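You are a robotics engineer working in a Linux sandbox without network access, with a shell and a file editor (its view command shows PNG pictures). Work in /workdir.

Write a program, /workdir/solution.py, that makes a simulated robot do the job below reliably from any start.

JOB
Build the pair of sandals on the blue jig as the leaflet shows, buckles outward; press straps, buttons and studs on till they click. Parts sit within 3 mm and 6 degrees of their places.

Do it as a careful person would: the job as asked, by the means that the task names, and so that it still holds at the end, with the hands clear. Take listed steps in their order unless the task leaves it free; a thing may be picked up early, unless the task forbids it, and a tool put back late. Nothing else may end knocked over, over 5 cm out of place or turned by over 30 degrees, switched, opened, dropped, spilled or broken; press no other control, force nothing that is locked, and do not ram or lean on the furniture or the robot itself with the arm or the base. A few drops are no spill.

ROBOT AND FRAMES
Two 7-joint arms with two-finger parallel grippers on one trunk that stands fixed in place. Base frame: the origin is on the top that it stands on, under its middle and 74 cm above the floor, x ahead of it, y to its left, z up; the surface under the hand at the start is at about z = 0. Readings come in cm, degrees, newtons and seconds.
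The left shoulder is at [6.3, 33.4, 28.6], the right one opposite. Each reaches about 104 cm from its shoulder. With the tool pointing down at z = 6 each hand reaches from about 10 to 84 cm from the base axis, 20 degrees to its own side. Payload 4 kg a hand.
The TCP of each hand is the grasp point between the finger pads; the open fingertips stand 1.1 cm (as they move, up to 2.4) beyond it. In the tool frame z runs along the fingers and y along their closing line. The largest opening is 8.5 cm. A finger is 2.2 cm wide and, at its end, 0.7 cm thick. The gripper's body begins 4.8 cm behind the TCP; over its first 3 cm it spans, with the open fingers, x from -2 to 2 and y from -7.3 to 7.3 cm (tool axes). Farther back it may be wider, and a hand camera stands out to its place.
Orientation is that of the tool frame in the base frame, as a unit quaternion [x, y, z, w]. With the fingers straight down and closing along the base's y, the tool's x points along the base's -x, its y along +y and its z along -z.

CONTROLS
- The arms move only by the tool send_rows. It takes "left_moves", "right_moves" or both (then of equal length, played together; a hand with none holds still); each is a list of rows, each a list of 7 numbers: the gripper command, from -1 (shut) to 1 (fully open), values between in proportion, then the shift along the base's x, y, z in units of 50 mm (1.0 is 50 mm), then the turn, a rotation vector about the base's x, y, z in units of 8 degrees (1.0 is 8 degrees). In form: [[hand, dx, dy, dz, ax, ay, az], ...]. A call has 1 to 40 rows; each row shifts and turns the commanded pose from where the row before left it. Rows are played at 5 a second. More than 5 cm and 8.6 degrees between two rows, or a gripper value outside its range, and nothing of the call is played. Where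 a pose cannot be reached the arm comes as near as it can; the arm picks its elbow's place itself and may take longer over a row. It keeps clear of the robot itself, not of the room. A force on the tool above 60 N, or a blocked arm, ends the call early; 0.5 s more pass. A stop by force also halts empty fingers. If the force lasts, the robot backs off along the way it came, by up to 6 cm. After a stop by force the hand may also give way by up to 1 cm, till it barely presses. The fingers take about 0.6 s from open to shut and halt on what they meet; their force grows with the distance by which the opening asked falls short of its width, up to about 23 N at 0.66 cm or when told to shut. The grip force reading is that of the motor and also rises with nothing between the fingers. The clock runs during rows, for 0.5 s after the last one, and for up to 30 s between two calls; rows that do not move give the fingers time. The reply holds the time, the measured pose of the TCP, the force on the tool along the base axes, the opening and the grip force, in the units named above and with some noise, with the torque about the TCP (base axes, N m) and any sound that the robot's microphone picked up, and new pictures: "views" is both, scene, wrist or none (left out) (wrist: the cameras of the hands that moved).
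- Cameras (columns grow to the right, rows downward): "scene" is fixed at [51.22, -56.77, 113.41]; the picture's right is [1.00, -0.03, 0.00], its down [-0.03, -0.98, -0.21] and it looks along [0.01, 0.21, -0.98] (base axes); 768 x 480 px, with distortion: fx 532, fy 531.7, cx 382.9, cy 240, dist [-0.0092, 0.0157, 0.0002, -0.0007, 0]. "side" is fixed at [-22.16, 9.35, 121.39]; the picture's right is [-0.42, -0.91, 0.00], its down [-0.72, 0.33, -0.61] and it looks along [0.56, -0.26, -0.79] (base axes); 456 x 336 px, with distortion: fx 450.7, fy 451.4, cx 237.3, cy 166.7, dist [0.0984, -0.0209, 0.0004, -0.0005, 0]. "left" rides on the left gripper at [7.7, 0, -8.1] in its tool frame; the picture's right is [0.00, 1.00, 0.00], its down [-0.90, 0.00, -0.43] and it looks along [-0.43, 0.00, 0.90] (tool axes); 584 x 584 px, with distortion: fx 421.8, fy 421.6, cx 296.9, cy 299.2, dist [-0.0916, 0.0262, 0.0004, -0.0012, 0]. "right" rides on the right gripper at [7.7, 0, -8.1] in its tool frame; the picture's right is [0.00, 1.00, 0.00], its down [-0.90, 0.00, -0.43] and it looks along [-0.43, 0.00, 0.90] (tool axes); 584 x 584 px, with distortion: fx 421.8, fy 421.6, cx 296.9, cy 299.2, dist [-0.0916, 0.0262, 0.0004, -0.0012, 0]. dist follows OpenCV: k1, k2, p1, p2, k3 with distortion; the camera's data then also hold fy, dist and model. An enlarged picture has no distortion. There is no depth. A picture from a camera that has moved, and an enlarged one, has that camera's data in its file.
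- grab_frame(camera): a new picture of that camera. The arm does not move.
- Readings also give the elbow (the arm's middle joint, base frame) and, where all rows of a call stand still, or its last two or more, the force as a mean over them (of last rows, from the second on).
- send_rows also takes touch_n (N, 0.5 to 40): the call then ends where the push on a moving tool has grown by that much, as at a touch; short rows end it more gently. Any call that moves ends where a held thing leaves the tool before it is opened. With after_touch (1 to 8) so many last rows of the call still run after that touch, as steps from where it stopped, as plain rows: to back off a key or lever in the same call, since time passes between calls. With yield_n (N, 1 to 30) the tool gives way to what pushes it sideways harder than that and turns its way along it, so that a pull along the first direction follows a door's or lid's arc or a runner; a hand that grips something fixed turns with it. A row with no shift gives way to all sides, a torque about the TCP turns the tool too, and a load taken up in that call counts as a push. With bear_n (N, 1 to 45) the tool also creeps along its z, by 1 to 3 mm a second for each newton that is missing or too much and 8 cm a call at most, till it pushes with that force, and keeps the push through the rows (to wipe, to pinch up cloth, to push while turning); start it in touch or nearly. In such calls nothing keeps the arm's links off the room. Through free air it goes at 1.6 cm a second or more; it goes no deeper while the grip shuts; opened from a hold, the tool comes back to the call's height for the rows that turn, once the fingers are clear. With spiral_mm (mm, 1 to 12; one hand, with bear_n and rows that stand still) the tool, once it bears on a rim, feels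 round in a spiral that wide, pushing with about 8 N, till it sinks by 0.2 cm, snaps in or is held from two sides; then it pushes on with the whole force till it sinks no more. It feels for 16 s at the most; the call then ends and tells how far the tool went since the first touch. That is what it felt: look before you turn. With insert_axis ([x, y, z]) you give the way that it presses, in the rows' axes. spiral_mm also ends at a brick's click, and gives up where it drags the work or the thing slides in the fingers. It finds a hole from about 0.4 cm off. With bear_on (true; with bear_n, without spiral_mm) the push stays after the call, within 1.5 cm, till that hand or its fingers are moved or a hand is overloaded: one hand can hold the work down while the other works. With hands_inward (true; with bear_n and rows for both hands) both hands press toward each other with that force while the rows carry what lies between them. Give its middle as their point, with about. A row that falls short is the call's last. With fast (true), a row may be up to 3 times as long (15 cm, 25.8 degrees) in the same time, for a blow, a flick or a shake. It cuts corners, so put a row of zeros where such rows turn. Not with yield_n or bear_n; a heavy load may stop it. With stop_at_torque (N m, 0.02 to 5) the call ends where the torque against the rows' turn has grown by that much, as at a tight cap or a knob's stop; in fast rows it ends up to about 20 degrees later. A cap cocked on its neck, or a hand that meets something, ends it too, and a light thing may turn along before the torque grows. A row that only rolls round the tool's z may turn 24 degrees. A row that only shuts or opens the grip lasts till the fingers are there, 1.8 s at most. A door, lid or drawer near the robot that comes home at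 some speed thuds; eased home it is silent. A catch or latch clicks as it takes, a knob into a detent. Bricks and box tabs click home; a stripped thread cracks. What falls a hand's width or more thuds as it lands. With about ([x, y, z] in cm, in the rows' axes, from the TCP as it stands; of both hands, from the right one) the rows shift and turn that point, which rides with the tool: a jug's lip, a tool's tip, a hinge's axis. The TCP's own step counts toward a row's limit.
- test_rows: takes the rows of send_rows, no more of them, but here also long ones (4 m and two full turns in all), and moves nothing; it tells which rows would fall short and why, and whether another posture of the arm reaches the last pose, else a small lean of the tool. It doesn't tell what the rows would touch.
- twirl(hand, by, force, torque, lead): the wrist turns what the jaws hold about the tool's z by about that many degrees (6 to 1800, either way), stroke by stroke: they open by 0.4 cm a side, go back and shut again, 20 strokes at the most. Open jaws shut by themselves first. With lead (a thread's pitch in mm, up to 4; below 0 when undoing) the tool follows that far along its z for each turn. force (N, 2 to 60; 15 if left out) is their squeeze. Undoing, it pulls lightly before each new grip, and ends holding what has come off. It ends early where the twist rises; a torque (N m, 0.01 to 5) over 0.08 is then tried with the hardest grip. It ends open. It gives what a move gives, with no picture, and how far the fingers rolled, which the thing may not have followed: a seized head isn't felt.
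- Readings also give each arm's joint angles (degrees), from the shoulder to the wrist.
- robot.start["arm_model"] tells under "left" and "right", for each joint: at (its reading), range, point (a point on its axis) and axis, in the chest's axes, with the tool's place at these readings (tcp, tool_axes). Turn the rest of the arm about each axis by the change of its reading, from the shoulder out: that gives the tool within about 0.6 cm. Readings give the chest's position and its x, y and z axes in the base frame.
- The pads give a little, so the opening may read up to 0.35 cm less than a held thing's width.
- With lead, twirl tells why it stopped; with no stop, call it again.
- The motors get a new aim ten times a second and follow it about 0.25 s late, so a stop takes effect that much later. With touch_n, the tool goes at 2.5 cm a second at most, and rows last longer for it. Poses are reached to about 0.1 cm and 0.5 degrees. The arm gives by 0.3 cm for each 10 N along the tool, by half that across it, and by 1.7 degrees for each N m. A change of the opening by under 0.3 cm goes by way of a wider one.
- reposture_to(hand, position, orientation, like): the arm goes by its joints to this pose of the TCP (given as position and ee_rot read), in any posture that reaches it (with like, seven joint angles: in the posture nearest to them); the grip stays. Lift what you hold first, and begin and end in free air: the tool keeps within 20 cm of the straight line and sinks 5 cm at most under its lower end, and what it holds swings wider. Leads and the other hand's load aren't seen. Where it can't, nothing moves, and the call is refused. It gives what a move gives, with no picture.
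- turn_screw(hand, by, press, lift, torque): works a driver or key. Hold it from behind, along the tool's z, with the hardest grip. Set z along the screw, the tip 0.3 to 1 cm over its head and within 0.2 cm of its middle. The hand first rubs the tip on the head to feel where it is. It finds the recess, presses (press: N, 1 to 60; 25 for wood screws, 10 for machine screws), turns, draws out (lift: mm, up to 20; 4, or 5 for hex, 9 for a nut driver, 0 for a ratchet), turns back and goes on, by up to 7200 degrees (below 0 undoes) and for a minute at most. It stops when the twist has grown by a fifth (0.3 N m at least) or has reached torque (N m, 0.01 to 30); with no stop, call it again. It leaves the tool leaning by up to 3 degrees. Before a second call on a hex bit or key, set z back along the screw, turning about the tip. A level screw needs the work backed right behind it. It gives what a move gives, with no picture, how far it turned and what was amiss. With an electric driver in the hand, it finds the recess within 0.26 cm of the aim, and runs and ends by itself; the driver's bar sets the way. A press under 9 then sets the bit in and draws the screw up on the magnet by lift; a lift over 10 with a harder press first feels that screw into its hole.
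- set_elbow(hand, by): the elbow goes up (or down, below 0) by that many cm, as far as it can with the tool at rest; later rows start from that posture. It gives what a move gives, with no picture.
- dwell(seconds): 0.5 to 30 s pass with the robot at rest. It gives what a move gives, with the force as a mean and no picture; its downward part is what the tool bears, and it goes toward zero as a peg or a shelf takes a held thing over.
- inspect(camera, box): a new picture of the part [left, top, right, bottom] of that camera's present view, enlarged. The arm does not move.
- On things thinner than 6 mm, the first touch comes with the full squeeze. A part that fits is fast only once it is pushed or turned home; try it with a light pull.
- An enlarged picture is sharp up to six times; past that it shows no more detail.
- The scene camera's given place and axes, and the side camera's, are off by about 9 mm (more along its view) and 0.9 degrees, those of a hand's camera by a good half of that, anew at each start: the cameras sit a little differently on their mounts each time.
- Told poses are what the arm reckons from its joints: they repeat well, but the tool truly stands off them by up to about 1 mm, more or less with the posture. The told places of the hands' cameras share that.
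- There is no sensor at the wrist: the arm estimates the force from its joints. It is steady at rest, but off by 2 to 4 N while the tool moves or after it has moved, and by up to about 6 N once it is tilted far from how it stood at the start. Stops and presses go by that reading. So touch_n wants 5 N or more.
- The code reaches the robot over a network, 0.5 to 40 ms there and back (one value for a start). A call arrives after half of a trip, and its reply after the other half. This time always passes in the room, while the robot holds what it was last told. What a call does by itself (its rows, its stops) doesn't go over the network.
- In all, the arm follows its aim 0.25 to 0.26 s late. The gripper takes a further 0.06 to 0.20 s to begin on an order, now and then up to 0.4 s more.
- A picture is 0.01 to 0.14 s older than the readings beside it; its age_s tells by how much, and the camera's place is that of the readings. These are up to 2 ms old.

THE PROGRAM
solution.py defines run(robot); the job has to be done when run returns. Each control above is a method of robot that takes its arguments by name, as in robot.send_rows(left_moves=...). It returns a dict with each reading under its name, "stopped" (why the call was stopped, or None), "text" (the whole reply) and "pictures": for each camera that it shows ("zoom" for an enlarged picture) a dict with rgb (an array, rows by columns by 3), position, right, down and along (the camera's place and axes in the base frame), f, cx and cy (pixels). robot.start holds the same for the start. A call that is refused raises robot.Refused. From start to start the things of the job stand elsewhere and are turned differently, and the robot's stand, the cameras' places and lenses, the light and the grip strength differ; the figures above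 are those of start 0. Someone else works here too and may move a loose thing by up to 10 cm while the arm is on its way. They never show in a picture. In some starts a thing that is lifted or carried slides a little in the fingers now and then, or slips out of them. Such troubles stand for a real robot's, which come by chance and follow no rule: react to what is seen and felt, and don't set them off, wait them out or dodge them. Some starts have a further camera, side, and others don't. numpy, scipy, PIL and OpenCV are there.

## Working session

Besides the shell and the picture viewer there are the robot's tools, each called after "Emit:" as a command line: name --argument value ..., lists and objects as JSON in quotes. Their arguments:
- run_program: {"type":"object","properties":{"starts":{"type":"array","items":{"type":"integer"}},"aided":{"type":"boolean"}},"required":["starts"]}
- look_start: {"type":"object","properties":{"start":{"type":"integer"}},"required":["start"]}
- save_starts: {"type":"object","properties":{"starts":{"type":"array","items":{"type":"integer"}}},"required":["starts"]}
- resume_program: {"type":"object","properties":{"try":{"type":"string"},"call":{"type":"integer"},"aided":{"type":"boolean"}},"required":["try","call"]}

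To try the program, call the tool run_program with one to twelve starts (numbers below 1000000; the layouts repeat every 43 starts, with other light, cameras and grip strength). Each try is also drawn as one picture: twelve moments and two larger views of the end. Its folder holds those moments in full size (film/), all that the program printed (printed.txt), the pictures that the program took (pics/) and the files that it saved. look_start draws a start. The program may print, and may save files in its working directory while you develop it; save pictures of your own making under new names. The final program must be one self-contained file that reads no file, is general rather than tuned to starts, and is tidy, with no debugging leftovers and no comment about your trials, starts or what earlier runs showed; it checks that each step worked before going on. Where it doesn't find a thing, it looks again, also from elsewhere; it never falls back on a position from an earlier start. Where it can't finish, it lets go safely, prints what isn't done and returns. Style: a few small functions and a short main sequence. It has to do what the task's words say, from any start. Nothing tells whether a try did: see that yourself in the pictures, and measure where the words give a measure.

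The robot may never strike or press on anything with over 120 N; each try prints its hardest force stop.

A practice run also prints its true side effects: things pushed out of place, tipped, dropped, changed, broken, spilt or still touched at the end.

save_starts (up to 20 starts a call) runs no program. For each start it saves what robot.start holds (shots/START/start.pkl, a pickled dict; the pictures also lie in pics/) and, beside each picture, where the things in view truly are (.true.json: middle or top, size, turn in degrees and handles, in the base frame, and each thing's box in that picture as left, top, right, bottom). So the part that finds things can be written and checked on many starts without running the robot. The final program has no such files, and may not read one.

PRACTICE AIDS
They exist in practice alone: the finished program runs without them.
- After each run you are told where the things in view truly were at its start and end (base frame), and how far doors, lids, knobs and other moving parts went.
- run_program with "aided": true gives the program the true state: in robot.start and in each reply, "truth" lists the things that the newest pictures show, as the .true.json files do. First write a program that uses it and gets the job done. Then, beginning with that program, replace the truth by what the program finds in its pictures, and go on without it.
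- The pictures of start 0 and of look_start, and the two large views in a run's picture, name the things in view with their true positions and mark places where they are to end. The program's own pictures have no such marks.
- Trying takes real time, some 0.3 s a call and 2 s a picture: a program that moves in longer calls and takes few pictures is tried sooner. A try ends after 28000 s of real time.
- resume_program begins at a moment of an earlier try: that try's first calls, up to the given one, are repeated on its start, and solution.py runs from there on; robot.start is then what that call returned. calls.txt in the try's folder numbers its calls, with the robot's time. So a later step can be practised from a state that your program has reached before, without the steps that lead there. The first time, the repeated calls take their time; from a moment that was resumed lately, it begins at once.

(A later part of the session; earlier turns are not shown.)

View /workdir/v/m.png

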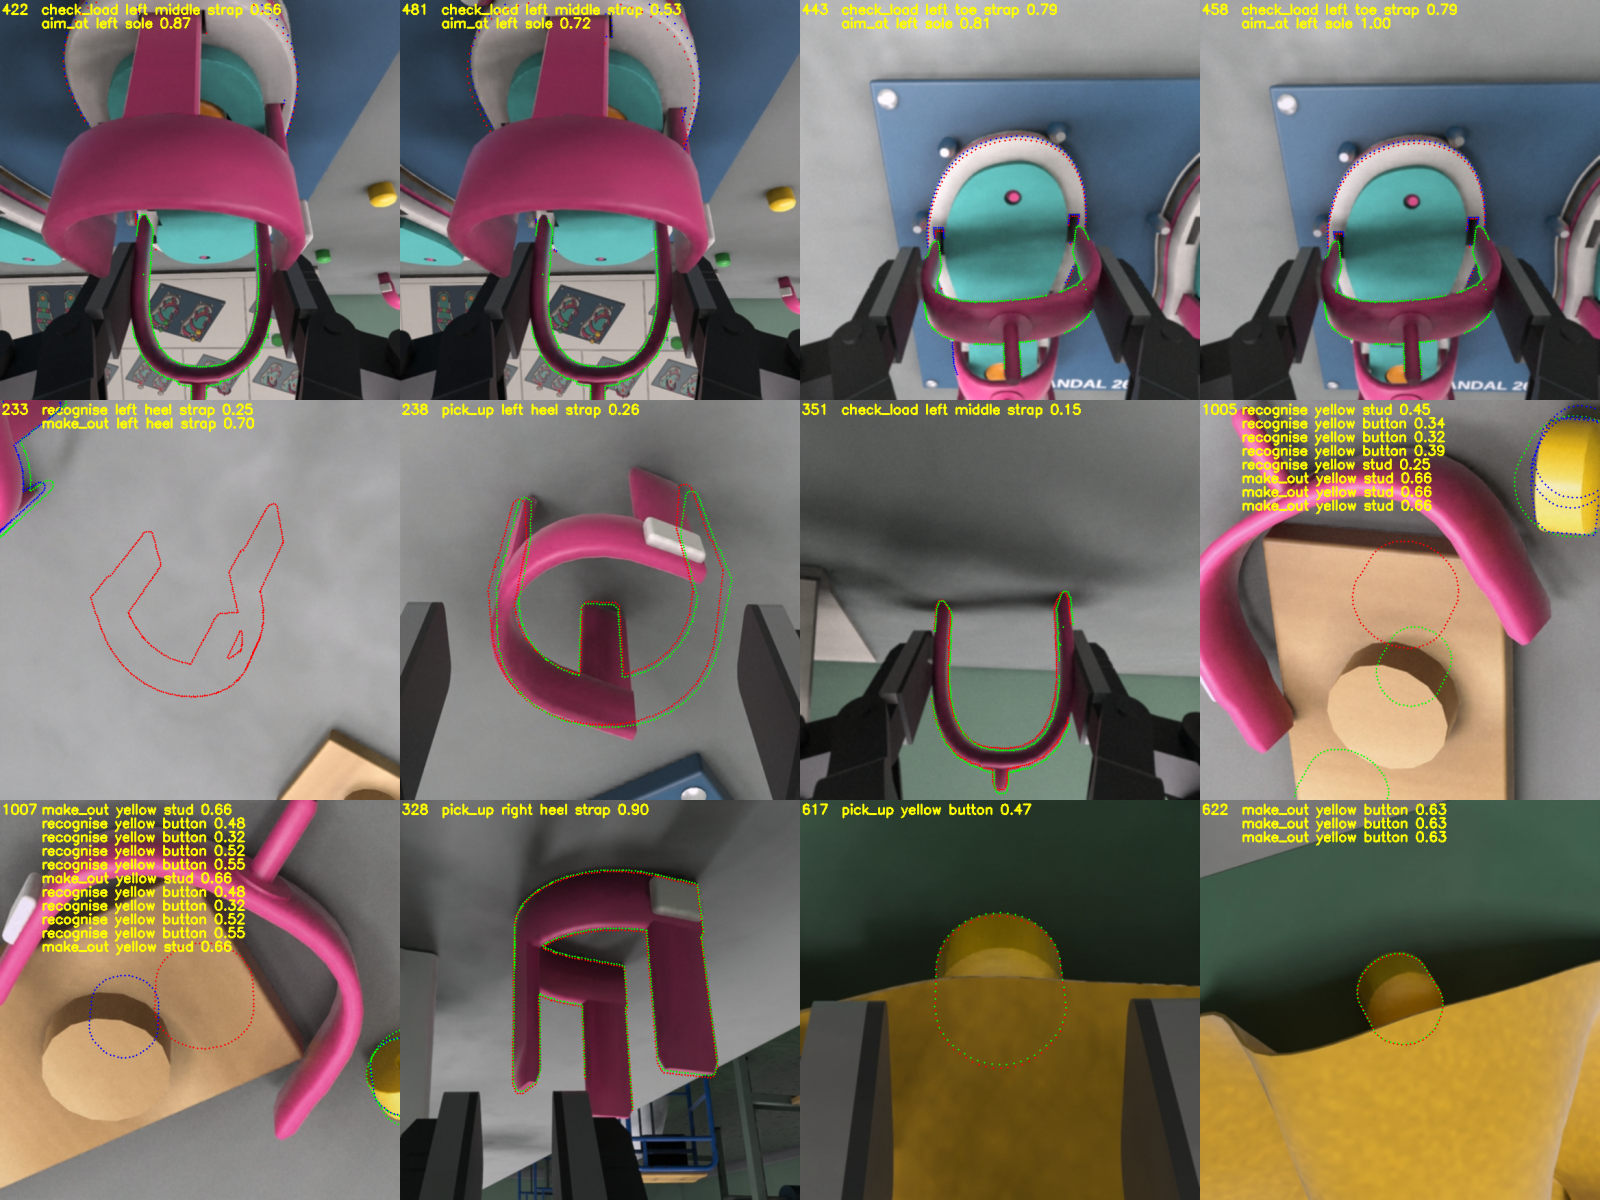

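```bash
cd /workdir && wc -l src/*.py && cat build.sh && cat src/a_shapes.py
```

```text
  342 src/a_shapes.py
  285 src/b_vision.py
  179 src/c_arm.py
  173 src/d_bench.py
  277 src/e_know.py
  212 src/f_plan.py
  260 src/g_work.py
  132 src/z_dev.py
 1860 total
cd /workdir; cat src/[a-y]_*.py > core.py; if [ "$1" = final ]; then cp core.py solution.py; else cat core.py src/z_dev.py > solution.py; fi; python3 -c "import solution"
"""Build a pair of sandals on the blue jig, in the order that the leaflet shows.

Lengths are in cm and angles in degrees. A pose is a 4 x 4 matrix, in the base frame
unless its name says otherwise.
"""
from contextlib import suppress
from dataclasses import dataclass, field, replace
from functools import cached_property, lru_cache
from itertools import islice, product, takewhile
from operator import itemgetter

import cv2
import numpy as np
from numpy.linalg import inv, norm
from scipy.interpolate import CubicSpline
from scipy.ndimage import gaussian_filter1d
from scipy.optimize import least_squares
from scipy.spatial import KDTree
from scipy.spatial.distance import cdist
from scipy.spatial.transform import Rotation

X, Y, Z = np.eye(3)


class Setback(Exception):
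    """A step did not work out as it was tried."""


# ---------------------------------------------------------------- geometry

def frame(shift=(0, 0, 0), turn=(0, 0, 0)):
    """The pose with this origin and this rotation vector."""
    pose = np.eye(4)
    pose[:3, :3] = cv2.Rodrigues(np.radians(turn))[0]
    pose[:3, 3] = shift
    return pose


def apply(pose, points):
    return np.asarray(points) @ pose[:3, :3].T + pose[:3, 3]


def origin(pose):
    return pose[:3, 3]


def turn_of(pose):
    return Rotation.from_matrix(pose[:3, :3]).as_rotvec(degrees=True)


def lean(pose):
    """How far a pose's z axis is from pointing straight up."""
    return np.degrees(np.arccos(np.clip(pose[2, 2], -1, 1)))


def slant(pose):
    """How far a pose's z axis is from pointing straight down."""
    return 180 - lean(pose)


def underside(thing):
    return thing.corners[:, 2].min()


def raised(pose, height):
    return frame(height * Z) @ pose


def unit(vectors):
    return vectors / (norm(vectors, axis=-1, keepdims=True) + 1e-12)


def heading(angle):
    return np.array([np.cos(np.radians(angle)), np.sin(np.radians(angle)), 0])


def block(low, high):
    return np.array(list(product(*zip(low, high))), float)


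def circle(radius, centre, count=32):
    return np.array([centre + radius * heading(a) for a in np.arange(count) * 360 / count])


def lathe(*profile):
    """The corners of a round body, from pairs of radius and height."""
    return np.vstack([circle(radius, height * Z) for radius, height in profile])


def smooth_loop(points, height, count):
    points = np.vstack([points, points[:1]])
    run = np.r_[0, np.cumsum(norm(np.diff(points, axis=0), axis=1))]
    spline = CubicSpline(run, points, bc_type='periodic')
    return np.c_[spline(np.linspace(0, run[-1], count, endpoint=False)), np.full(count, height)]


# ---------------------------------------------------------------- the parts

@dataclass
class Grip:
    """Where the fingers take a part, in the part's own frame."""
    point: tuple            # midway between the spots that the pads bear on
    angle: float            # heading of the closing line
    width: float
    depth: float            # how far below the point the fingertips reach
    span: float = 0.0       # over what length the pads have to bear
    risk: float = 0.0       # a cost for grips that are second choice
    mounts: bool = True     # False: good only for bringing the part nearer
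    leans: tuple = (0, 181)     # how far the part may be tipped over


@dataclass(eq=False)
class Shape:
    """A kind of thing. Its frame lies under it, y toward the toe, x outward on the right foot."""
    name: str
    colour: str
    solids: list                # convex pieces, as their corners
    rims: np.ndarray = None     # edges of a flat top; without them the silhouette is used
    grips: list = field(default_factory=list)
    period: float = 360         # a turn by this much changes nothing
    levels: tuple = (0.0,)      # heights at which it is laid out
    buckle: np.ndarray = None
    under_edge: tuple = None    # radii just on and just off the flat underside of a round part

    @cached_property
    def corners(self):
        return np.vstack(self.solids)

    @cached_property
    def centre(self):
        return (self.corners.min(0) + self.corners.max(0)) / 2

    @cached_property
    def size(self):
        return np.ptp(self.corners, axis=0)

    @cached_property
    def boxes(self):
        """Low and high corners of boxes that cover the thing and the space under it as it is laid out."""
        pieces = [self.corners] if self.rims is None else self.solids
        return np.array([[piece.min(0) - self.levels[0] * Z, piece.max(0)] for piece in pieces])

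    @cached_property
    def mirrored(self):
        flip = np.array([-1, 1, 1])
        return replace(
            self, name=self.name.replace('right', 'left'),
            solids=[solid * flip for solid in self.solids],
            rims=None if self.rims is None else self.rims * np.r_[flip, flip, 1],
            grips=[replace(g, point=g.point * flip, angle=-g.angle) for g in self.grips],
            buckle=None if self.buckle is None else self.buckle * flip)


def rim(loop, wall=0.0, offset=0.0):
    """Rows of point, outward normal and depth of like-coloured wall; holes run clockwise."""
    outward = unit(np.cross(np.roll(loop, -1, 0) - np.roll(loop, 1, 0), Z))
    return np.c_[loop + offset * outward, outward, np.full(len(loop), wall)]


def oblong(centre, width, length, spacing):
    corners = centre + np.array([[1, -1, 0], [1, 1, 0], [-1, 1, 0], [-1, -1, 0]]) * [width / 2, length / 2, 0]
    return np.vstack([np.linspace(a, b, round(norm(b - a) / spacing), endpoint=False)
                      for a, b in zip(corners, np.roll(corners, -1, 0))])


def slabs(loop):
    """Convex slices of the body under a flat outline."""
    cuts = loop[:, 1].max() * np.sin(np.radians(range(-90, 91, 20)))
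    tops = [loop[(loop[:, 1] > a - 0.2) & (loop[:, 1] < b + 0.2)] for a, b in zip(cuts, cuts[1:])]
    return [np.vstack([top, top * [1, 1, 0]]) for top in tops]


def section(centre, across, along, width, thickness=0.35, bevel=0.09):
    """The bevelled cross-section of a strap."""
    return np.array([centre + i * (thickness / 2 - a) * across + j * (width / 2 - b) * along
                     for i, j, (a, b) in product((1, -1), (1, -1), ((bevel, 0), (0, bevel)))])


def band(path, along, width):
    across = unit(np.cross(np.gradient(path, axis=0), along))
    cuts = [section(point, normal, along, width) for point, normal in zip(path, across)]
    return [np.vstack(pair) for pair in zip(cuts, cuts[1:])]


def leg(foot, across, along, width, height):
    return np.vstack([section(foot, across, along, width - 0.18, 0.18, 0.04),
                      section(foot + 0.25 * Z, across, along, width),
                      section(foot + height * Z, across, along, width)])


def leg_grips(foot, height):
    """Pinches on either leg of a strap that has fallen over."""
    return [Grip(side * foot + height * Z, angle, width, 0.5, risk=250, mounts=False, leans=(45, 135))
            for side in (1, -1) for angle, width in ((0, 0.4), (90, 1.5))]


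def half_oval(power):
    angle = np.linspace(0, np.pi, 19)
    radius = (abs(np.cos(angle)) ** power + np.sin(angle) ** power) ** (-1 / power)
    return radius * np.cos(angle), radius * np.sin(angle)


JIG_LINE = np.array([
    [0.09, -8.59], [1.61, -8.28], [2.64, -7.29], [3.13, -5.2], [3.12, -2.8], [3.34, -0.41], [3.81, 1.99],
    [4.01, 3.82], [3.58, 6.1], [2.59, 7.97], [1.03, 8.99], [-0.65, 9.23], [-2.28, 8.56], [-3.34, 6.9],
    [-3.69, 4.71], [-3.48, 2.62], [-2.92, 0.22], [-2.76, -2.19], [-2.84, -4.89], [-2.5, -7.12], [-1.45, -8.26]])
SOLE_LINE = np.array([
    [-0.15, -9.02], [1.43, -8.71], [2.49, -7.68], [2.97, -5.55], [2.97, -3.14], [3.19, -0.76], [3.68, 1.64],
    [3.88, 3.47], [3.5, 5.77], [2.53, 7.67], [0.97, 8.76], [-0.76, 9.01], [-2.45, 8.34], [-3.5, 6.62],
    [-3.85, 4.42], [-3.64, 2.33], [-3.08, -0.08], [-2.94, -2.49], [-3.03, -5.19], [-2.75, -7.43], [-1.72, -8.65]])
BED_LINE = np.array([
    [-0.05, -8.05], [1.17, -7.76], [1.8, -6.91], [2.02, -5.4], [2.03, -3.4], [2.18, -1.2], [2.56, 0.71],
    [2.98, 3.2], [2.66, 5.48], [1.85, 7.05], [0.8, 7.83], [-0.6, 8.05], [-1.8, 7.55], [-2.52, 6.29],
    [-2.83, 4.3], [-2.59, 2.3], [-2.05, 0.11], [-1.91, -2.2], [-2.0, -4.6], [-1.97, -6.6], [-1.35, -7.72]])
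SLOTS = [(-3.236, 4.518), (3.252, 3.694), (-2.412, -0.274), (2.496, -1.095), (-2.433, -4.824), (2.388, -5.341)]
POCKET = np.array([-0.005, -5.87, 0])


def jig_shape():
    line = smooth_loop(JIG_LINE + [6, 0], 1.0, 90)
    rims = [rim(loop[::way], offset=-0.118) for loop in (line, line * [-1, 1, 1]) for way in (1, -1)]
    rims.append(rim(oblong([0, 0.25, 0.86], 24.6, 22.6, 1.5), wall=0.86))
    return Shape('jig', 'blue', [block((-12.3, -11.05, 0), (12.3, 11.55, 1.0))], np.vstack(rims))


def sole_shape():
    loop = smooth_loop(SOLE_LINE, 1.7, 200)
    slots = [oblong([x, y, 1.7], 0.46, 1.6, 0.12) for x, y in SLOTS] + [oblong([-0.035, -8.381, 1.7], 1.3, 0.46, 0.12)]
    rims = np.vstack([rim(loop - 0.05 * Z)] + [rim(slot[::-1]) for slot in slots])
    grips = [Grip((0.02, y, 1.15), 0, 6.1, 0.55) for y in (-3, -4.3)]
    grips.append(Grip((0, 3.95, 1.15), -7, 7.8, 0.55, risk=150, mounts=False))
    grips += [replace(grip, point=grip.point + 0.3 * Z, depth=0.25, risk=grip.risk + 120) for grip in grips]
    return Shape('right sole', 'white', slabs(loop), rims, grips)


def footbed_shape():
    loop = smooth_loop(BED_LINE, 0.6, 240)
    x, y = loop[:, 0], loop[:, 1]
    loop[:, 0] = np.clip(x, np.where(y < 0.85, -2.01, x), np.where(y < 0, 2.19, np.inf))
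    holes = circle(1.19, POCKET + 0.6 * Z, 48), circle(0.37, [-0.24, 6.51, 0.6], 16)
    rims = np.vstack([rim(loop, 0.6)] + [rim(hole[::-1], 0.6) for hole in holes])
    grips = [Grip((0.04, -3.4, 0.45), 0, 4.15, 0.3), Grip((0.07, 3.75, 0.45), -9, 5.9, 0.3, risk=100, mounts=False)]
    return Shape('right footbed', 'teal', slabs(loop), rims, grips, levels=(1.7, 0.0))


def arch_shape(name, half_span, crown, post):
    x, z = half_oval(2.66)
    x, z = np.r_[1, x, -1], np.r_[1.35, 1.73 + (crown - 1.73) * z, 1.35]
    foot = np.array([half_span, -0.405, 0])
    solids = band(np.outer(x, foot) + np.outer(z, Z), Y, 1.8)
    solids += [leg(foot, X, Y, 1.48, 1.35), leg(-foot, X, Y, 1.48, 1.35), lathe((0.7, crown), (0.7, crown + 0.25)),
               lathe((0.24, crown + 0.25), (0.24, post - 0.2), (0.17, post))]
    skew = np.degrees(np.arctan2(foot[1], foot[0]))
    grips = [Grip((0.14, 0, 1.95), 0, 2 * half_span + 0.61, 0.65),
             Grip((0, 0, crown - 0.1), 90 + skew, 1.8, 0.7, risk=20, mounts=False)]
    grips += [Grip((0, 0, crown + 0.7), a, 0.48, 0.25, risk=150, mounts=False, leans=(0, 30)) for a in range(0, 180, 6)]
    return Shape(name, 'pink', solids, grips=grips + leg_grips(foot, 0.3), buckle=foot + [0.25, 0, 1.95])


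def heel_shape():
    x, y = half_oval(2.14)
    foot, back = np.array([2.42, -0.26, 0]), np.array([-0.015, -3.3, 0])
    path = np.vstack([foot + 0.75 * Y, np.c_[2.41 * x, -0.64 - 2.66 * y, 0 * x], 0.75 * Y - foot]) + 4.4 * Z
    solids = band(path, Z, 1.6) + [leg(foot, X, Y, 1.48, 4.4), leg(-foot, X, Y, 1.48, 4.4), leg(back, Y, X, 1.18, 4.4)]
    grips = [Grip((0.14, -0.2, 4.4), 0, 5.44, 1.6)]
    grips += [Grip(path[k], 10 - 10 * k, 0.5, 0.6, risk=100, mounts=False) for k in (6, 8, 10, 12, 14, 16, 19)]
    return Shape('right heel strap', 'pink', solids, grips=grips + leg_grips(foot, 1.6), buckle=foot + [0.25, 0, 4.4])


def flower_shape(name, colour, radius):
    reach, petal, profile = 0.635 * radius, 0.365 * radius, ((0.94, 0), (1, 0.12), (1, 0.35), (0.9, 0.5))
    solids = [np.vstack([circle(k * petal, k * reach * heading(a) + z * Z) for k, z in profile]) for a in range(0, 360, 60)]
    grips = [Grip(0.2 * Z, a, 1.83 * radius + 0.05, 0.22, reach + 0.3) for a in (30, 90, 150)]
    grips += [Grip(0.2 * Z, a, 2 * radius, 0.22, risk=120) for a in (0, 60, 120)]
    return Shape(name, colour, solids + [lathe((reach, 0), (reach, 0.5))], grips=grips, period=60, levels=(1.7, 0.0),
                 under_edge=(0.92 * radius, 0.965 * radius))


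def round_shape(name, colour, grip_height, under_edge, profile):
    width = 2 * max(radius for radius, _ in profile)
    grips = [Grip(grip_height * Z, a, width, 0.25) for a in range(0, 180, 15)]
    return Shape(name, colour, [lathe(*profile)], grips=grips, period=30, under_edge=under_edge)


def cap_shape(name, colour, radius):
    profile = (radius, 0), (radius, 0.85), (0.83 * radius, 1.08), (0.3 * radius, 1.21)
    return round_shape(name, colour, 0.55, (0.42, 0.2), profile)


def pair(shape):
    return shape.mirrored, shape


WALL = Shape('wall', 'green', [block((-150, 0, -50), (150, 30, 150))], rim(oblong([0, 50, 0], 100, 100, 3))[-31:-1])
LEAFLET = Shape('leaflet', 'white', [block((-21.6, 0, -14), (21.6, 30.5, 0.4))], rim(oblong([0, 14.85, 0], 42, 29.7, 3)))
JIG = jig_shape()
SOLES = pair(sole_shape())
CUSHION = round_shape('heel cushion', 'amber', 1.0, (0.9, 1.02), ((1.0, 0), (1.105, 0.25), (1.105, 1.13), (0.5, 1.29)))
FOOTBEDS = pair(footbed_shape())
HEEL_STRAPS = pair(heel_shape())
MIDDLE_STRAPS = pair(arch_shape('right middle strap', 2.465, 5.77, 6.7))
TOE_STRAPS = pair(arch_shape('right toe strap', 3.255, 4.27, 6.2))
ARCHES = MIDDLE_STRAPS + TOE_STRAPS
LARGE_FLOWER = flower_shape('large flower', 'white', 1.7)
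SMALL_FLOWER = flower_shape('small flower', 'purple', 1.2)
BUTTONS = cap_shape('yellow button', 'amber', 0.7), cap_shape('green button', 'green', 0.7)
STUDS = cap_shape('yellow stud', 'amber', 1.0), cap_shape('green stud', 'green', 1.0)
PARTS = [*SOLES, *FOOTBEDS, *HEEL_STRAPS, *ARCHES, *BUTTONS, *STUDS] + 2 * [CUSHION, LARGE_FLOWER, SMALL_FLOWER]


@dataclass(eq=False)
class Thing:
    shape: Shape
    pose: np.ndarray
    support: float = 0.0        # the share of its edges that were found where they belong
    examined: bool = False

    @property
    def credible(self):
        """Whether it fits well enough to count as found."""
        return self.support > (0.4 if self.shape.buckle is not None else 0.55 if self.shape.period == 360 else 0.66)

    @property
    def certain(self):
        """Whether it fits so well that nothing else needs to be tried."""
        return self.support > {360: 0.65, 60: 0.78, 30: 0.9}[self.shape.period]

    @property
    def centre(self):
        return apply(self.pose, self.shape.centre)

    @property
    def corners(self):
        return apply(self.pose, self.shape.corners)

    def turned(self, turn):
        return replace(self, pose=frame(self.centre, turn) @ frame(-self.centre) @ self.pose)

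    def leaning(self, angle):
        return self.turned((lean(self.pose) - angle) * unit(np.cross(self.pose[:3, 2], Z)))
```

```bash
cd /workdir && cat src/b_vision.py
```

```text
# ---------------------------------------------------------------- seeing

CAMERA_MOUNT = frame((7.7, 0, -8.1), -25.5 * Y) @ frame(turn=90 * Z)
ON_TABLE, ANYHOW = (2, 2, 0, 0, 0, 20), (1, 1, 1, 15, 15, 15)
HUES = {'pink': (312, 358), 'amber': (20, 72), 'green': (95, 152),
        'teal': (156, 188), 'blue': (192, 230), 'purple': (248, 304)}


def sample(image, pixels):
    """The image's values at these pixels; NaN outside of it."""
    grid = pixels.reshape(len(pixels), -1, 2).astype(np.float32)
    values = cv2.remap(image, grid, None, cv2.INTER_LINEAR, borderValue=np.nan)
    return values.reshape(pixels.shape[:-1] + image.shape[2:])


def paint(image, pixels, value):
    hull = cv2.convexHull(np.clip(16 * pixels, -3e5, 3e5).round().astype(np.int32))
    cv2.fillConvexPoly(image, hull, float(value), shift=4)


def bulges(mask, scale):
    """The round swellings of a mask that are about as large as a button, even where they touch something larger."""
    depth = cv2.distanceTransform(mask, cv2.DIST_L2, cv2.DIST_MASK_PRECISE)
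    peaks = depth >= cv2.dilate(depth, np.ones((2 * int(scale / 8) + 1,) * 2))
    discs = np.zeros_like(mask)
    for row, column in np.argwhere(peaks & (depth > 0.5 * scale) & (depth < 1.4 * scale)).tolist():
        cv2.circle(discs, (column, row), int(depth[row, column]), 1, -1)
    return discs


def colour_gains(rgb):
    """Factors that make the table grey."""
    pixels = rgb[::4, ::4].reshape(-1, 3) + 1.0
    pixels = pixels[(pixels.max(1) > 70) & (pixels.max(1) < 240)]
    dullness = pixels.min(1) / pixels.max(1)
    grey = np.median(unit(pixels[dullness >= np.median(dullness)]), axis=0)
    return grey.mean() / grey


class View:
    """An undistorted picture, the pose of its camera and the fingers that stand before it."""

    def __init__(self, picture, arm=None):
        rgb = np.asarray(picture['rgb'])
        self.gains = arm.gains if arm and arm.gains is not None else colour_gains(rgb)
        self.rgb = cv2.GaussianBlur((rgb * self.gains / 255).astype(np.float32), (0, 0), 0.8)
        self.focal = picture['f']
        self.middle = np.array([picture['cx'], picture['cy']]) - 0.5
        axes = np.array([picture['right'], picture['down'], picture['along']], float).T
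        self.tool = frame(np.add(picture['position'], arm.offset if arm else 0), turn_of(axes)) @ inv(CAMERA_MOUNT)
        self.fingers = [apply(self.tool, piece) for piece in finger_blocks(arm.gap)] if arm else []
        self.arm, self.channels = arm, {}

    @property
    def pose(self):
        return self.tool @ (self.arm.mount if self.arm else CAMERA_MOUNT)

    def project(self, points):
        local = apply(inv(self.pose), points)
        return self.middle + self.focal * local[..., :2] / np.maximum(local[..., 2:], 0.5)

    def on_level(self, pixels, height):
        rays = np.insert((pixels - self.middle) / self.focal, 2, 1, axis=-1) @ self.pose[:3, :3].T
        return origin(self.pose) + rays * (height - self.pose[2, 3]) / np.minimum(rays[..., 2:], -0.01)

    def scale(self, point):
        """Pixels to the cm at this point."""
        return self.focal / max(apply(inv(self.pose), point)[2], 1)

    def blank(self, value=0):
        return np.full(self.rgb.shape[:2], value, np.float32)

    def channel(self, colour):
        """How much each pixel has this colour, from 0 to 1."""
        if colour not in self.channels:
            hue, saturation, value = cv2.split(cv2.cvtColor(self.rgb, cv2.COLOR_RGB2HSV))
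            if colour == 'white':
                share = value * np.clip(1.1 - 2 * saturation, 0, 1)
                share = np.clip(share / np.percentile(share, 99.7), 0, 1)
            else:
                low, high = HUES[colour]
                off = abs((hue - (low + high) / 2 + 180) % 360 - 180) - (high - low) / 2
                share = (np.clip(0.5 - off / 8, 0, 1) * np.clip((saturation - 0.08) / 0.55, 0, 1)
                         * np.clip(saturation * value / 0.06 - 0.5, 0, 1))
            self.channels[colour] = share.astype(np.float32)
        return self.channels[colour]


class Sight:
    """A view in one colour, with what the fingers and the other things hide in it."""

    def __init__(self, view, colour, others=()):
        self.view, self.colour, self.image = view, colour, view.channel(colour)
        self.height, self.alike = view.blank(-9), view.blank()
        pieces = [(apply(thing.pose, solid), thing.shape.colour) for thing in others for solid in thing.shape.solids]
        for piece, tint in sorted(pieces, key=lambda entry: entry[0][:, 2].max()):
            pixels = view.project(piece)
            paint(self.height, pixels, piece[:, 2].max())
            paint(self.alike, pixels, tint == colour)
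        for finger in view.fingers:
            paint(self.height, view.project(finger), 99)
        self.height, self.alike = (cv2.dilate(image, np.ones((7, 7))) for image in (self.height, self.alike))

    def rim_points(self, thing):
        rims = thing.shape.rims
        points, outward = apply(thing.pose, rims[:, :3]), rims[:, 3:6] @ thing.pose[:3, :3].T
        wall_shows = ((origin(self.view.pose) - points) * outward).sum(1) > 0
        points = points - np.outer(rims[:, 6] * wall_shows, thing.pose[:3, 2])
        ahead = points + 0.01 * np.cross(outward, thing.pose[:3, 2])
        return points, unit(self.view.project(ahead) - self.view.project(points))[:, ::-1] * [1, -1]

    def silhouette_points(self, thing):
        own, points, normals = self.view.blank(-99), [], []
        spacing = max(1.5, 0.08 * self.view.scale(thing.centre))
        for piece in sorted((apply(thing.pose, solid) for solid in thing.shape.solids), key=lambda p: p[:, 2].max()):
            pixels = self.view.project(piece)
            paint(own, pixels, piece[:, 2].max())
            ring = cv2.convexHull(pixels.astype(np.float32), returnPoints=False)[:, 0]
            ring = np.r_[ring, ring[0]]
            sides = np.diff(pixels[ring], axis=0)
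            run = np.r_[0, np.cumsum(norm(sides, axis=1))]
            index, part = np.divmod(np.interp(np.arange(0, run[-1], spacing), run, np.arange(len(run))), 1)
            index, part = index.astype(int), part[:, None]
            points.append(piece[ring[index]] * (1 - part) + piece[ring[index + 1]] * part)
            normals.append(unit(sides[index])[:, ::-1] * [1, -1])
        points, normals = np.vstack(points), np.vstack(normals)
        outer = sample(own - self.height, self.view.project(points) + 1.5 * normals) < -0.01
        return points[outer], normals[outer]

    def contour(self, thing):
        """The points of the thing's outline that should show, and their normals in the picture."""
        points, normals = self.silhouette_points(thing) if thing.shape.rims is None else self.rim_points(thing)
        if len(points) == 0:
            return points, normals
        pixels = self.view.project(points) + 2 * normals
        shows = (sample(self.height, pixels) < points[:, 2] + 0.1) & (sample(self.alike, pixels) < 0.5)
        return points[shows], normals[shows]

    def edges(self, thing, reach):
        """Outline points, for each the plane from the camera through the nearest edge, and if there is one."""
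        points, normals = self.contour(thing)
        if len(points) == 0:
            return points, points, np.zeros(0, bool)
        view = self.view
        reach = max(reach * view.scale(thing.centre), 3)
        step = max(reach / 20, 0.7)
        offsets = step * np.arange(-22, 23)
        pixels = view.project(points)
        profiles = sample(self.image, pixels[:, None] + normals[:, None] * offsets[:, None])
        fall = np.nan_to_num(-gaussian_filter1d(profiles, max(1, 1.3 / step), order=1)) * max(1, 1.5 / step)
        peaks = (fall[:, 1:-1] >= fall[:, :-2]) & (fall[:, 1:-1] > fall[:, 2:]) & (abs(offsets[1:-1]) <= reach)
        merit = np.minimum(fall[:, 1:-1], 0.12) * (peaks & (fall[:, 1:-1] > 0.03)) / (1 + 2 * (offsets[1:-1] / reach) ** 2)
        rows, best = np.arange(len(points)), merit.argmax(1) + 1
        before, at, after = (fall[rows, best + k] for k in (-1, 0, 1))
        shift = offsets[best] + step * np.clip((before - after) / (2 * (before - 2 * at + after) - 1e-9), -1, 1)
        found = (pixels + normals * shift[:, None] - view.middle) / view.focal
        planes = unit(np.c_[normals, -(normals * found).sum(1)]) @ view.pose[:3, :3].T
        return points, planes, merit.max(1) > 0

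    def support(self, thing):
        """The share of the thing's outline at which the picture has an edge."""
        tolerance = max(0.05, 1.0 / self.view.scale(thing.centre))
        points, planes, found = self.edges(thing, 2 * tolerance)
        near = abs(((points - origin(self.view.pose)) * planes).sum(1)) < tolerance
        return (found & near).sum() / max(len(points), 12)

    def masks(self):
        """Ways to pick out the pixels of the colour that no known thing explains."""
        unexplained = (self.view.rgb.max(2) > 0.28) & (self.alike < 0.5) & (self.height < 99)
        faint = np.uint8(unexplained & (self.image > (0.78 if self.colour == 'white' else 0.38)))
        if self.colour in ('amber', 'green'):       # wood, cloth and felt have these too
            scale = self.view.scale(self.view.on_level(np.array(faint.shape) / 2, 1))
            return [faint, faint & (self.image > 0.85), bulges(faint, scale)]
        return [faint]

    def blobs(self, *masks):
        """The patches in these masks, or else in all: mask, middle pixel and area in cm²."""
        for mask in masks or self.masks():
            count, labels, stats, middles = cv2.connectedComponentsWithStats(mask)
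            for k in range(1, count):
                area = stats[k, cv2.CC_STAT_AREA] / self.view.scale(self.view.on_level(middles[k], 1)) ** 2
                if area > 0.6 and stats[k, cv2.CC_STAT_AREA] > 25:
                    yield (labels == k).astype(np.float32), middles[k], area


def fit(thing, sights, slack, reach, axes=np.eye(4)):
    """The thing, moved till its outline lies on the edges in the pictures.

    slack tells how far it is likely to be off: along the given axes, then about them.
    A seventh unknown lets the outline swell or shrink a little, as light and colour make it seem to.
    """
    pivot = frame(thing.centre, turn_of(axes))
    start, twist = inv(pivot) @ thing.pose, np.zeros(7)
    stiffness = 1 / (np.r_[slack, 0.03] + 1e-4) ** 2
    for span in np.geomspace(reach, 0.1, 6):
        normal, pull = np.diag(stiffness), -stiffness * twist
        for sight in sights:
            points, planes, found = sight.edges(thing, span)
            misses = ((points - origin(sight.view.pose)) * planes).sum(1) + twist[6]
            levers = np.radians(np.cross(points - thing.centre, planes))
            slopes = np.c_[planes @ axes[:3, :3], levers @ axes[:3, :3], np.ones(len(points))]
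            blur = max(span / 3, 0.7 / sight.view.scale(thing.centre))
            weights = found / (1 + (misses / blur) ** 2) * 3e4 / max(len(points), 30)
            normal += slopes.T * weights @ slopes
            pull -= slopes.T * weights @ misses
        twist += np.linalg.solve(normal, pull)
        thing = replace(thing, pose=pivot @ frame(twist[:3], twist[3:6]) @ start)
    return replace(thing, support=min(sight.support(thing) for sight in sights))


def fit_both(thing, sights, slack, reach):
    """A fit to several views, whose support allows for small errors in the cameras' places."""
    thing = fit(thing, sights, slack, reach)
    return replace(thing, support=min(fit(thing, [sight], (0.05, 0.05, 0, 0, 0, 0), 0.12).support for sight in sights))


def overlay(view, shape, lie, mask, middle):
    """The shape laid over a patch as it lies in this pose, and how well it covers the patch."""
    thing = Thing(shape, lie)
    thing.pose = frame(view.on_level(middle, thing.centre[2]) - thing.centre) @ lie
    zoom = 56 / (norm(shape.size) * view.scale(thing.centre))
    warp = np.c_[zoom * np.eye(2), 48 - zoom * middle]
    patch, stencil = cv2.warpAffine(mask, warp, (96, 96)), np.zeros((64, 64), np.float32)
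    pixels = 32 + zoom * (view.project(thing.corners) - middle)
    for piece in np.split(pixels, np.cumsum([len(solid) for solid in shape.solids])[:-1]):
        paint(stencil, piece, 1)
    _, shared, _, corner = cv2.minMaxLoc(cv2.matchTemplate(patch, stencil, cv2.TM_CCORR))
    spot = view.on_level(middle + (np.array(corner) - 16) / zoom, thing.centre[2])
    return Thing(shape, frame(spot - thing.centre) @ thing.pose, shared / (patch.sum() + stencil.sum() - shared))


def best_of(things, count):
    return sorted(things, key=lambda thing: -thing.support)[:count]


def recognise(sight, shapes):
    """For each patch in a sight, the upright thing of these shapes that explains it best."""
    for mask, middle, area in sight.blobs():
        guesses = []
        for shape in shapes:
            for level in shape.levels if 0.04 < area / norm(shape.size) ** 2 < 0.75 else ():
                turns = range(0, 180 if shape in ARCHES else shape.period, 10 if shape.period > 30 else 30)
                ring = [overlay(sight.view, shape, frame(level * Z, a * Z), mask, middle) for a in turns]
                guesses += [b for a, b, c in zip(np.roll(ring, 1), ring, np.roll(ring, -1))
                            if b.support >= max(a.support, c.support, 0.2)]
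        guesses = best_of(guesses, 8)
        fits = [fit(guess, [sight], ON_TABLE, norm(guess.shape.size) / 16)
                for guess in guesses if guess.support > max(0.75 * guesses[0].support, 0.35)]
        if guesses:
            yield max(fits or guesses, key=lambda t: t.support - 0.15 * abs(t.pose[2, 3] - t.shape.levels[0]))


def crossing(views, points):
    """Where the rays from the views' cameras through these points come nearest to each other."""
    eyes = [origin(view.pose) for view in views]
    across = [np.eye(3) - np.outer(ray, ray) for ray in unit(np.subtract(points, eyes))]
    return np.linalg.lstsq(sum(across), sum(a @ eye for a, eye in zip(across, eyes)), rcond=None)[0]


def all_lies(shape):
    """A coarse choice of the ways in which a thing may lie after a fall."""
    for tip in (0, 45, 90, 135, 180) if shape.rims is None else (0, 20):
        for spin in range(0, 180 if shape in ARCHES else shape.period, 45) if tip % 180 else [0]:
            for yaw in range(0, 360 if tip % 180 else shape.period, 20):
                yield frame(turn=yaw * Z) @ frame(turn=tip * X) @ frame(turn=spin * Z)


def recognise_fallen(sights, masks, shapes):
    """Things that might explain the chief patch in a mask of each sight, however high and askew they lie."""
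    views, largest = [sight.view for sight in sights], max(norm(shape.size) for shape in shapes) ** 2
    patches = [max((blob for blob in sight.blobs(mask) if blob[2] < largest), key=itemgetter(2), default=None)
               for sight, mask in zip(sights, masks)]

    def laid(thing):
        both = [overlay(view, thing.shape, thing.pose, *patch[:2]) for view, patch in zip(views, patches)]
        shift = np.clip(crossing(views, [one.centre for one in both]) - both[0].centre, -8, 8)
        return Thing(thing.shape, frame(shift) @ both[0].pose, np.mean([one.support for one in both]))

    guesses = [laid(Thing(shape, lie)) for shape in shapes if None not in patches for lie in all_lies(shape)]
    for count, step in (24, 16), (12, 8):
        turns = step * np.vstack([np.zeros(3), np.eye(3), -np.eye(3), unit(block((-1, -1, -1), (1, 1, 1)))])
        guesses = [best_of([laid(guess.turned(turn)) for turn in turns], 1)[0] for guess in best_of(guesses, count)]
    return [fit(guess, sights, ANYHOW, norm(guess.shape.size) / 14) for guess in guesses]
```

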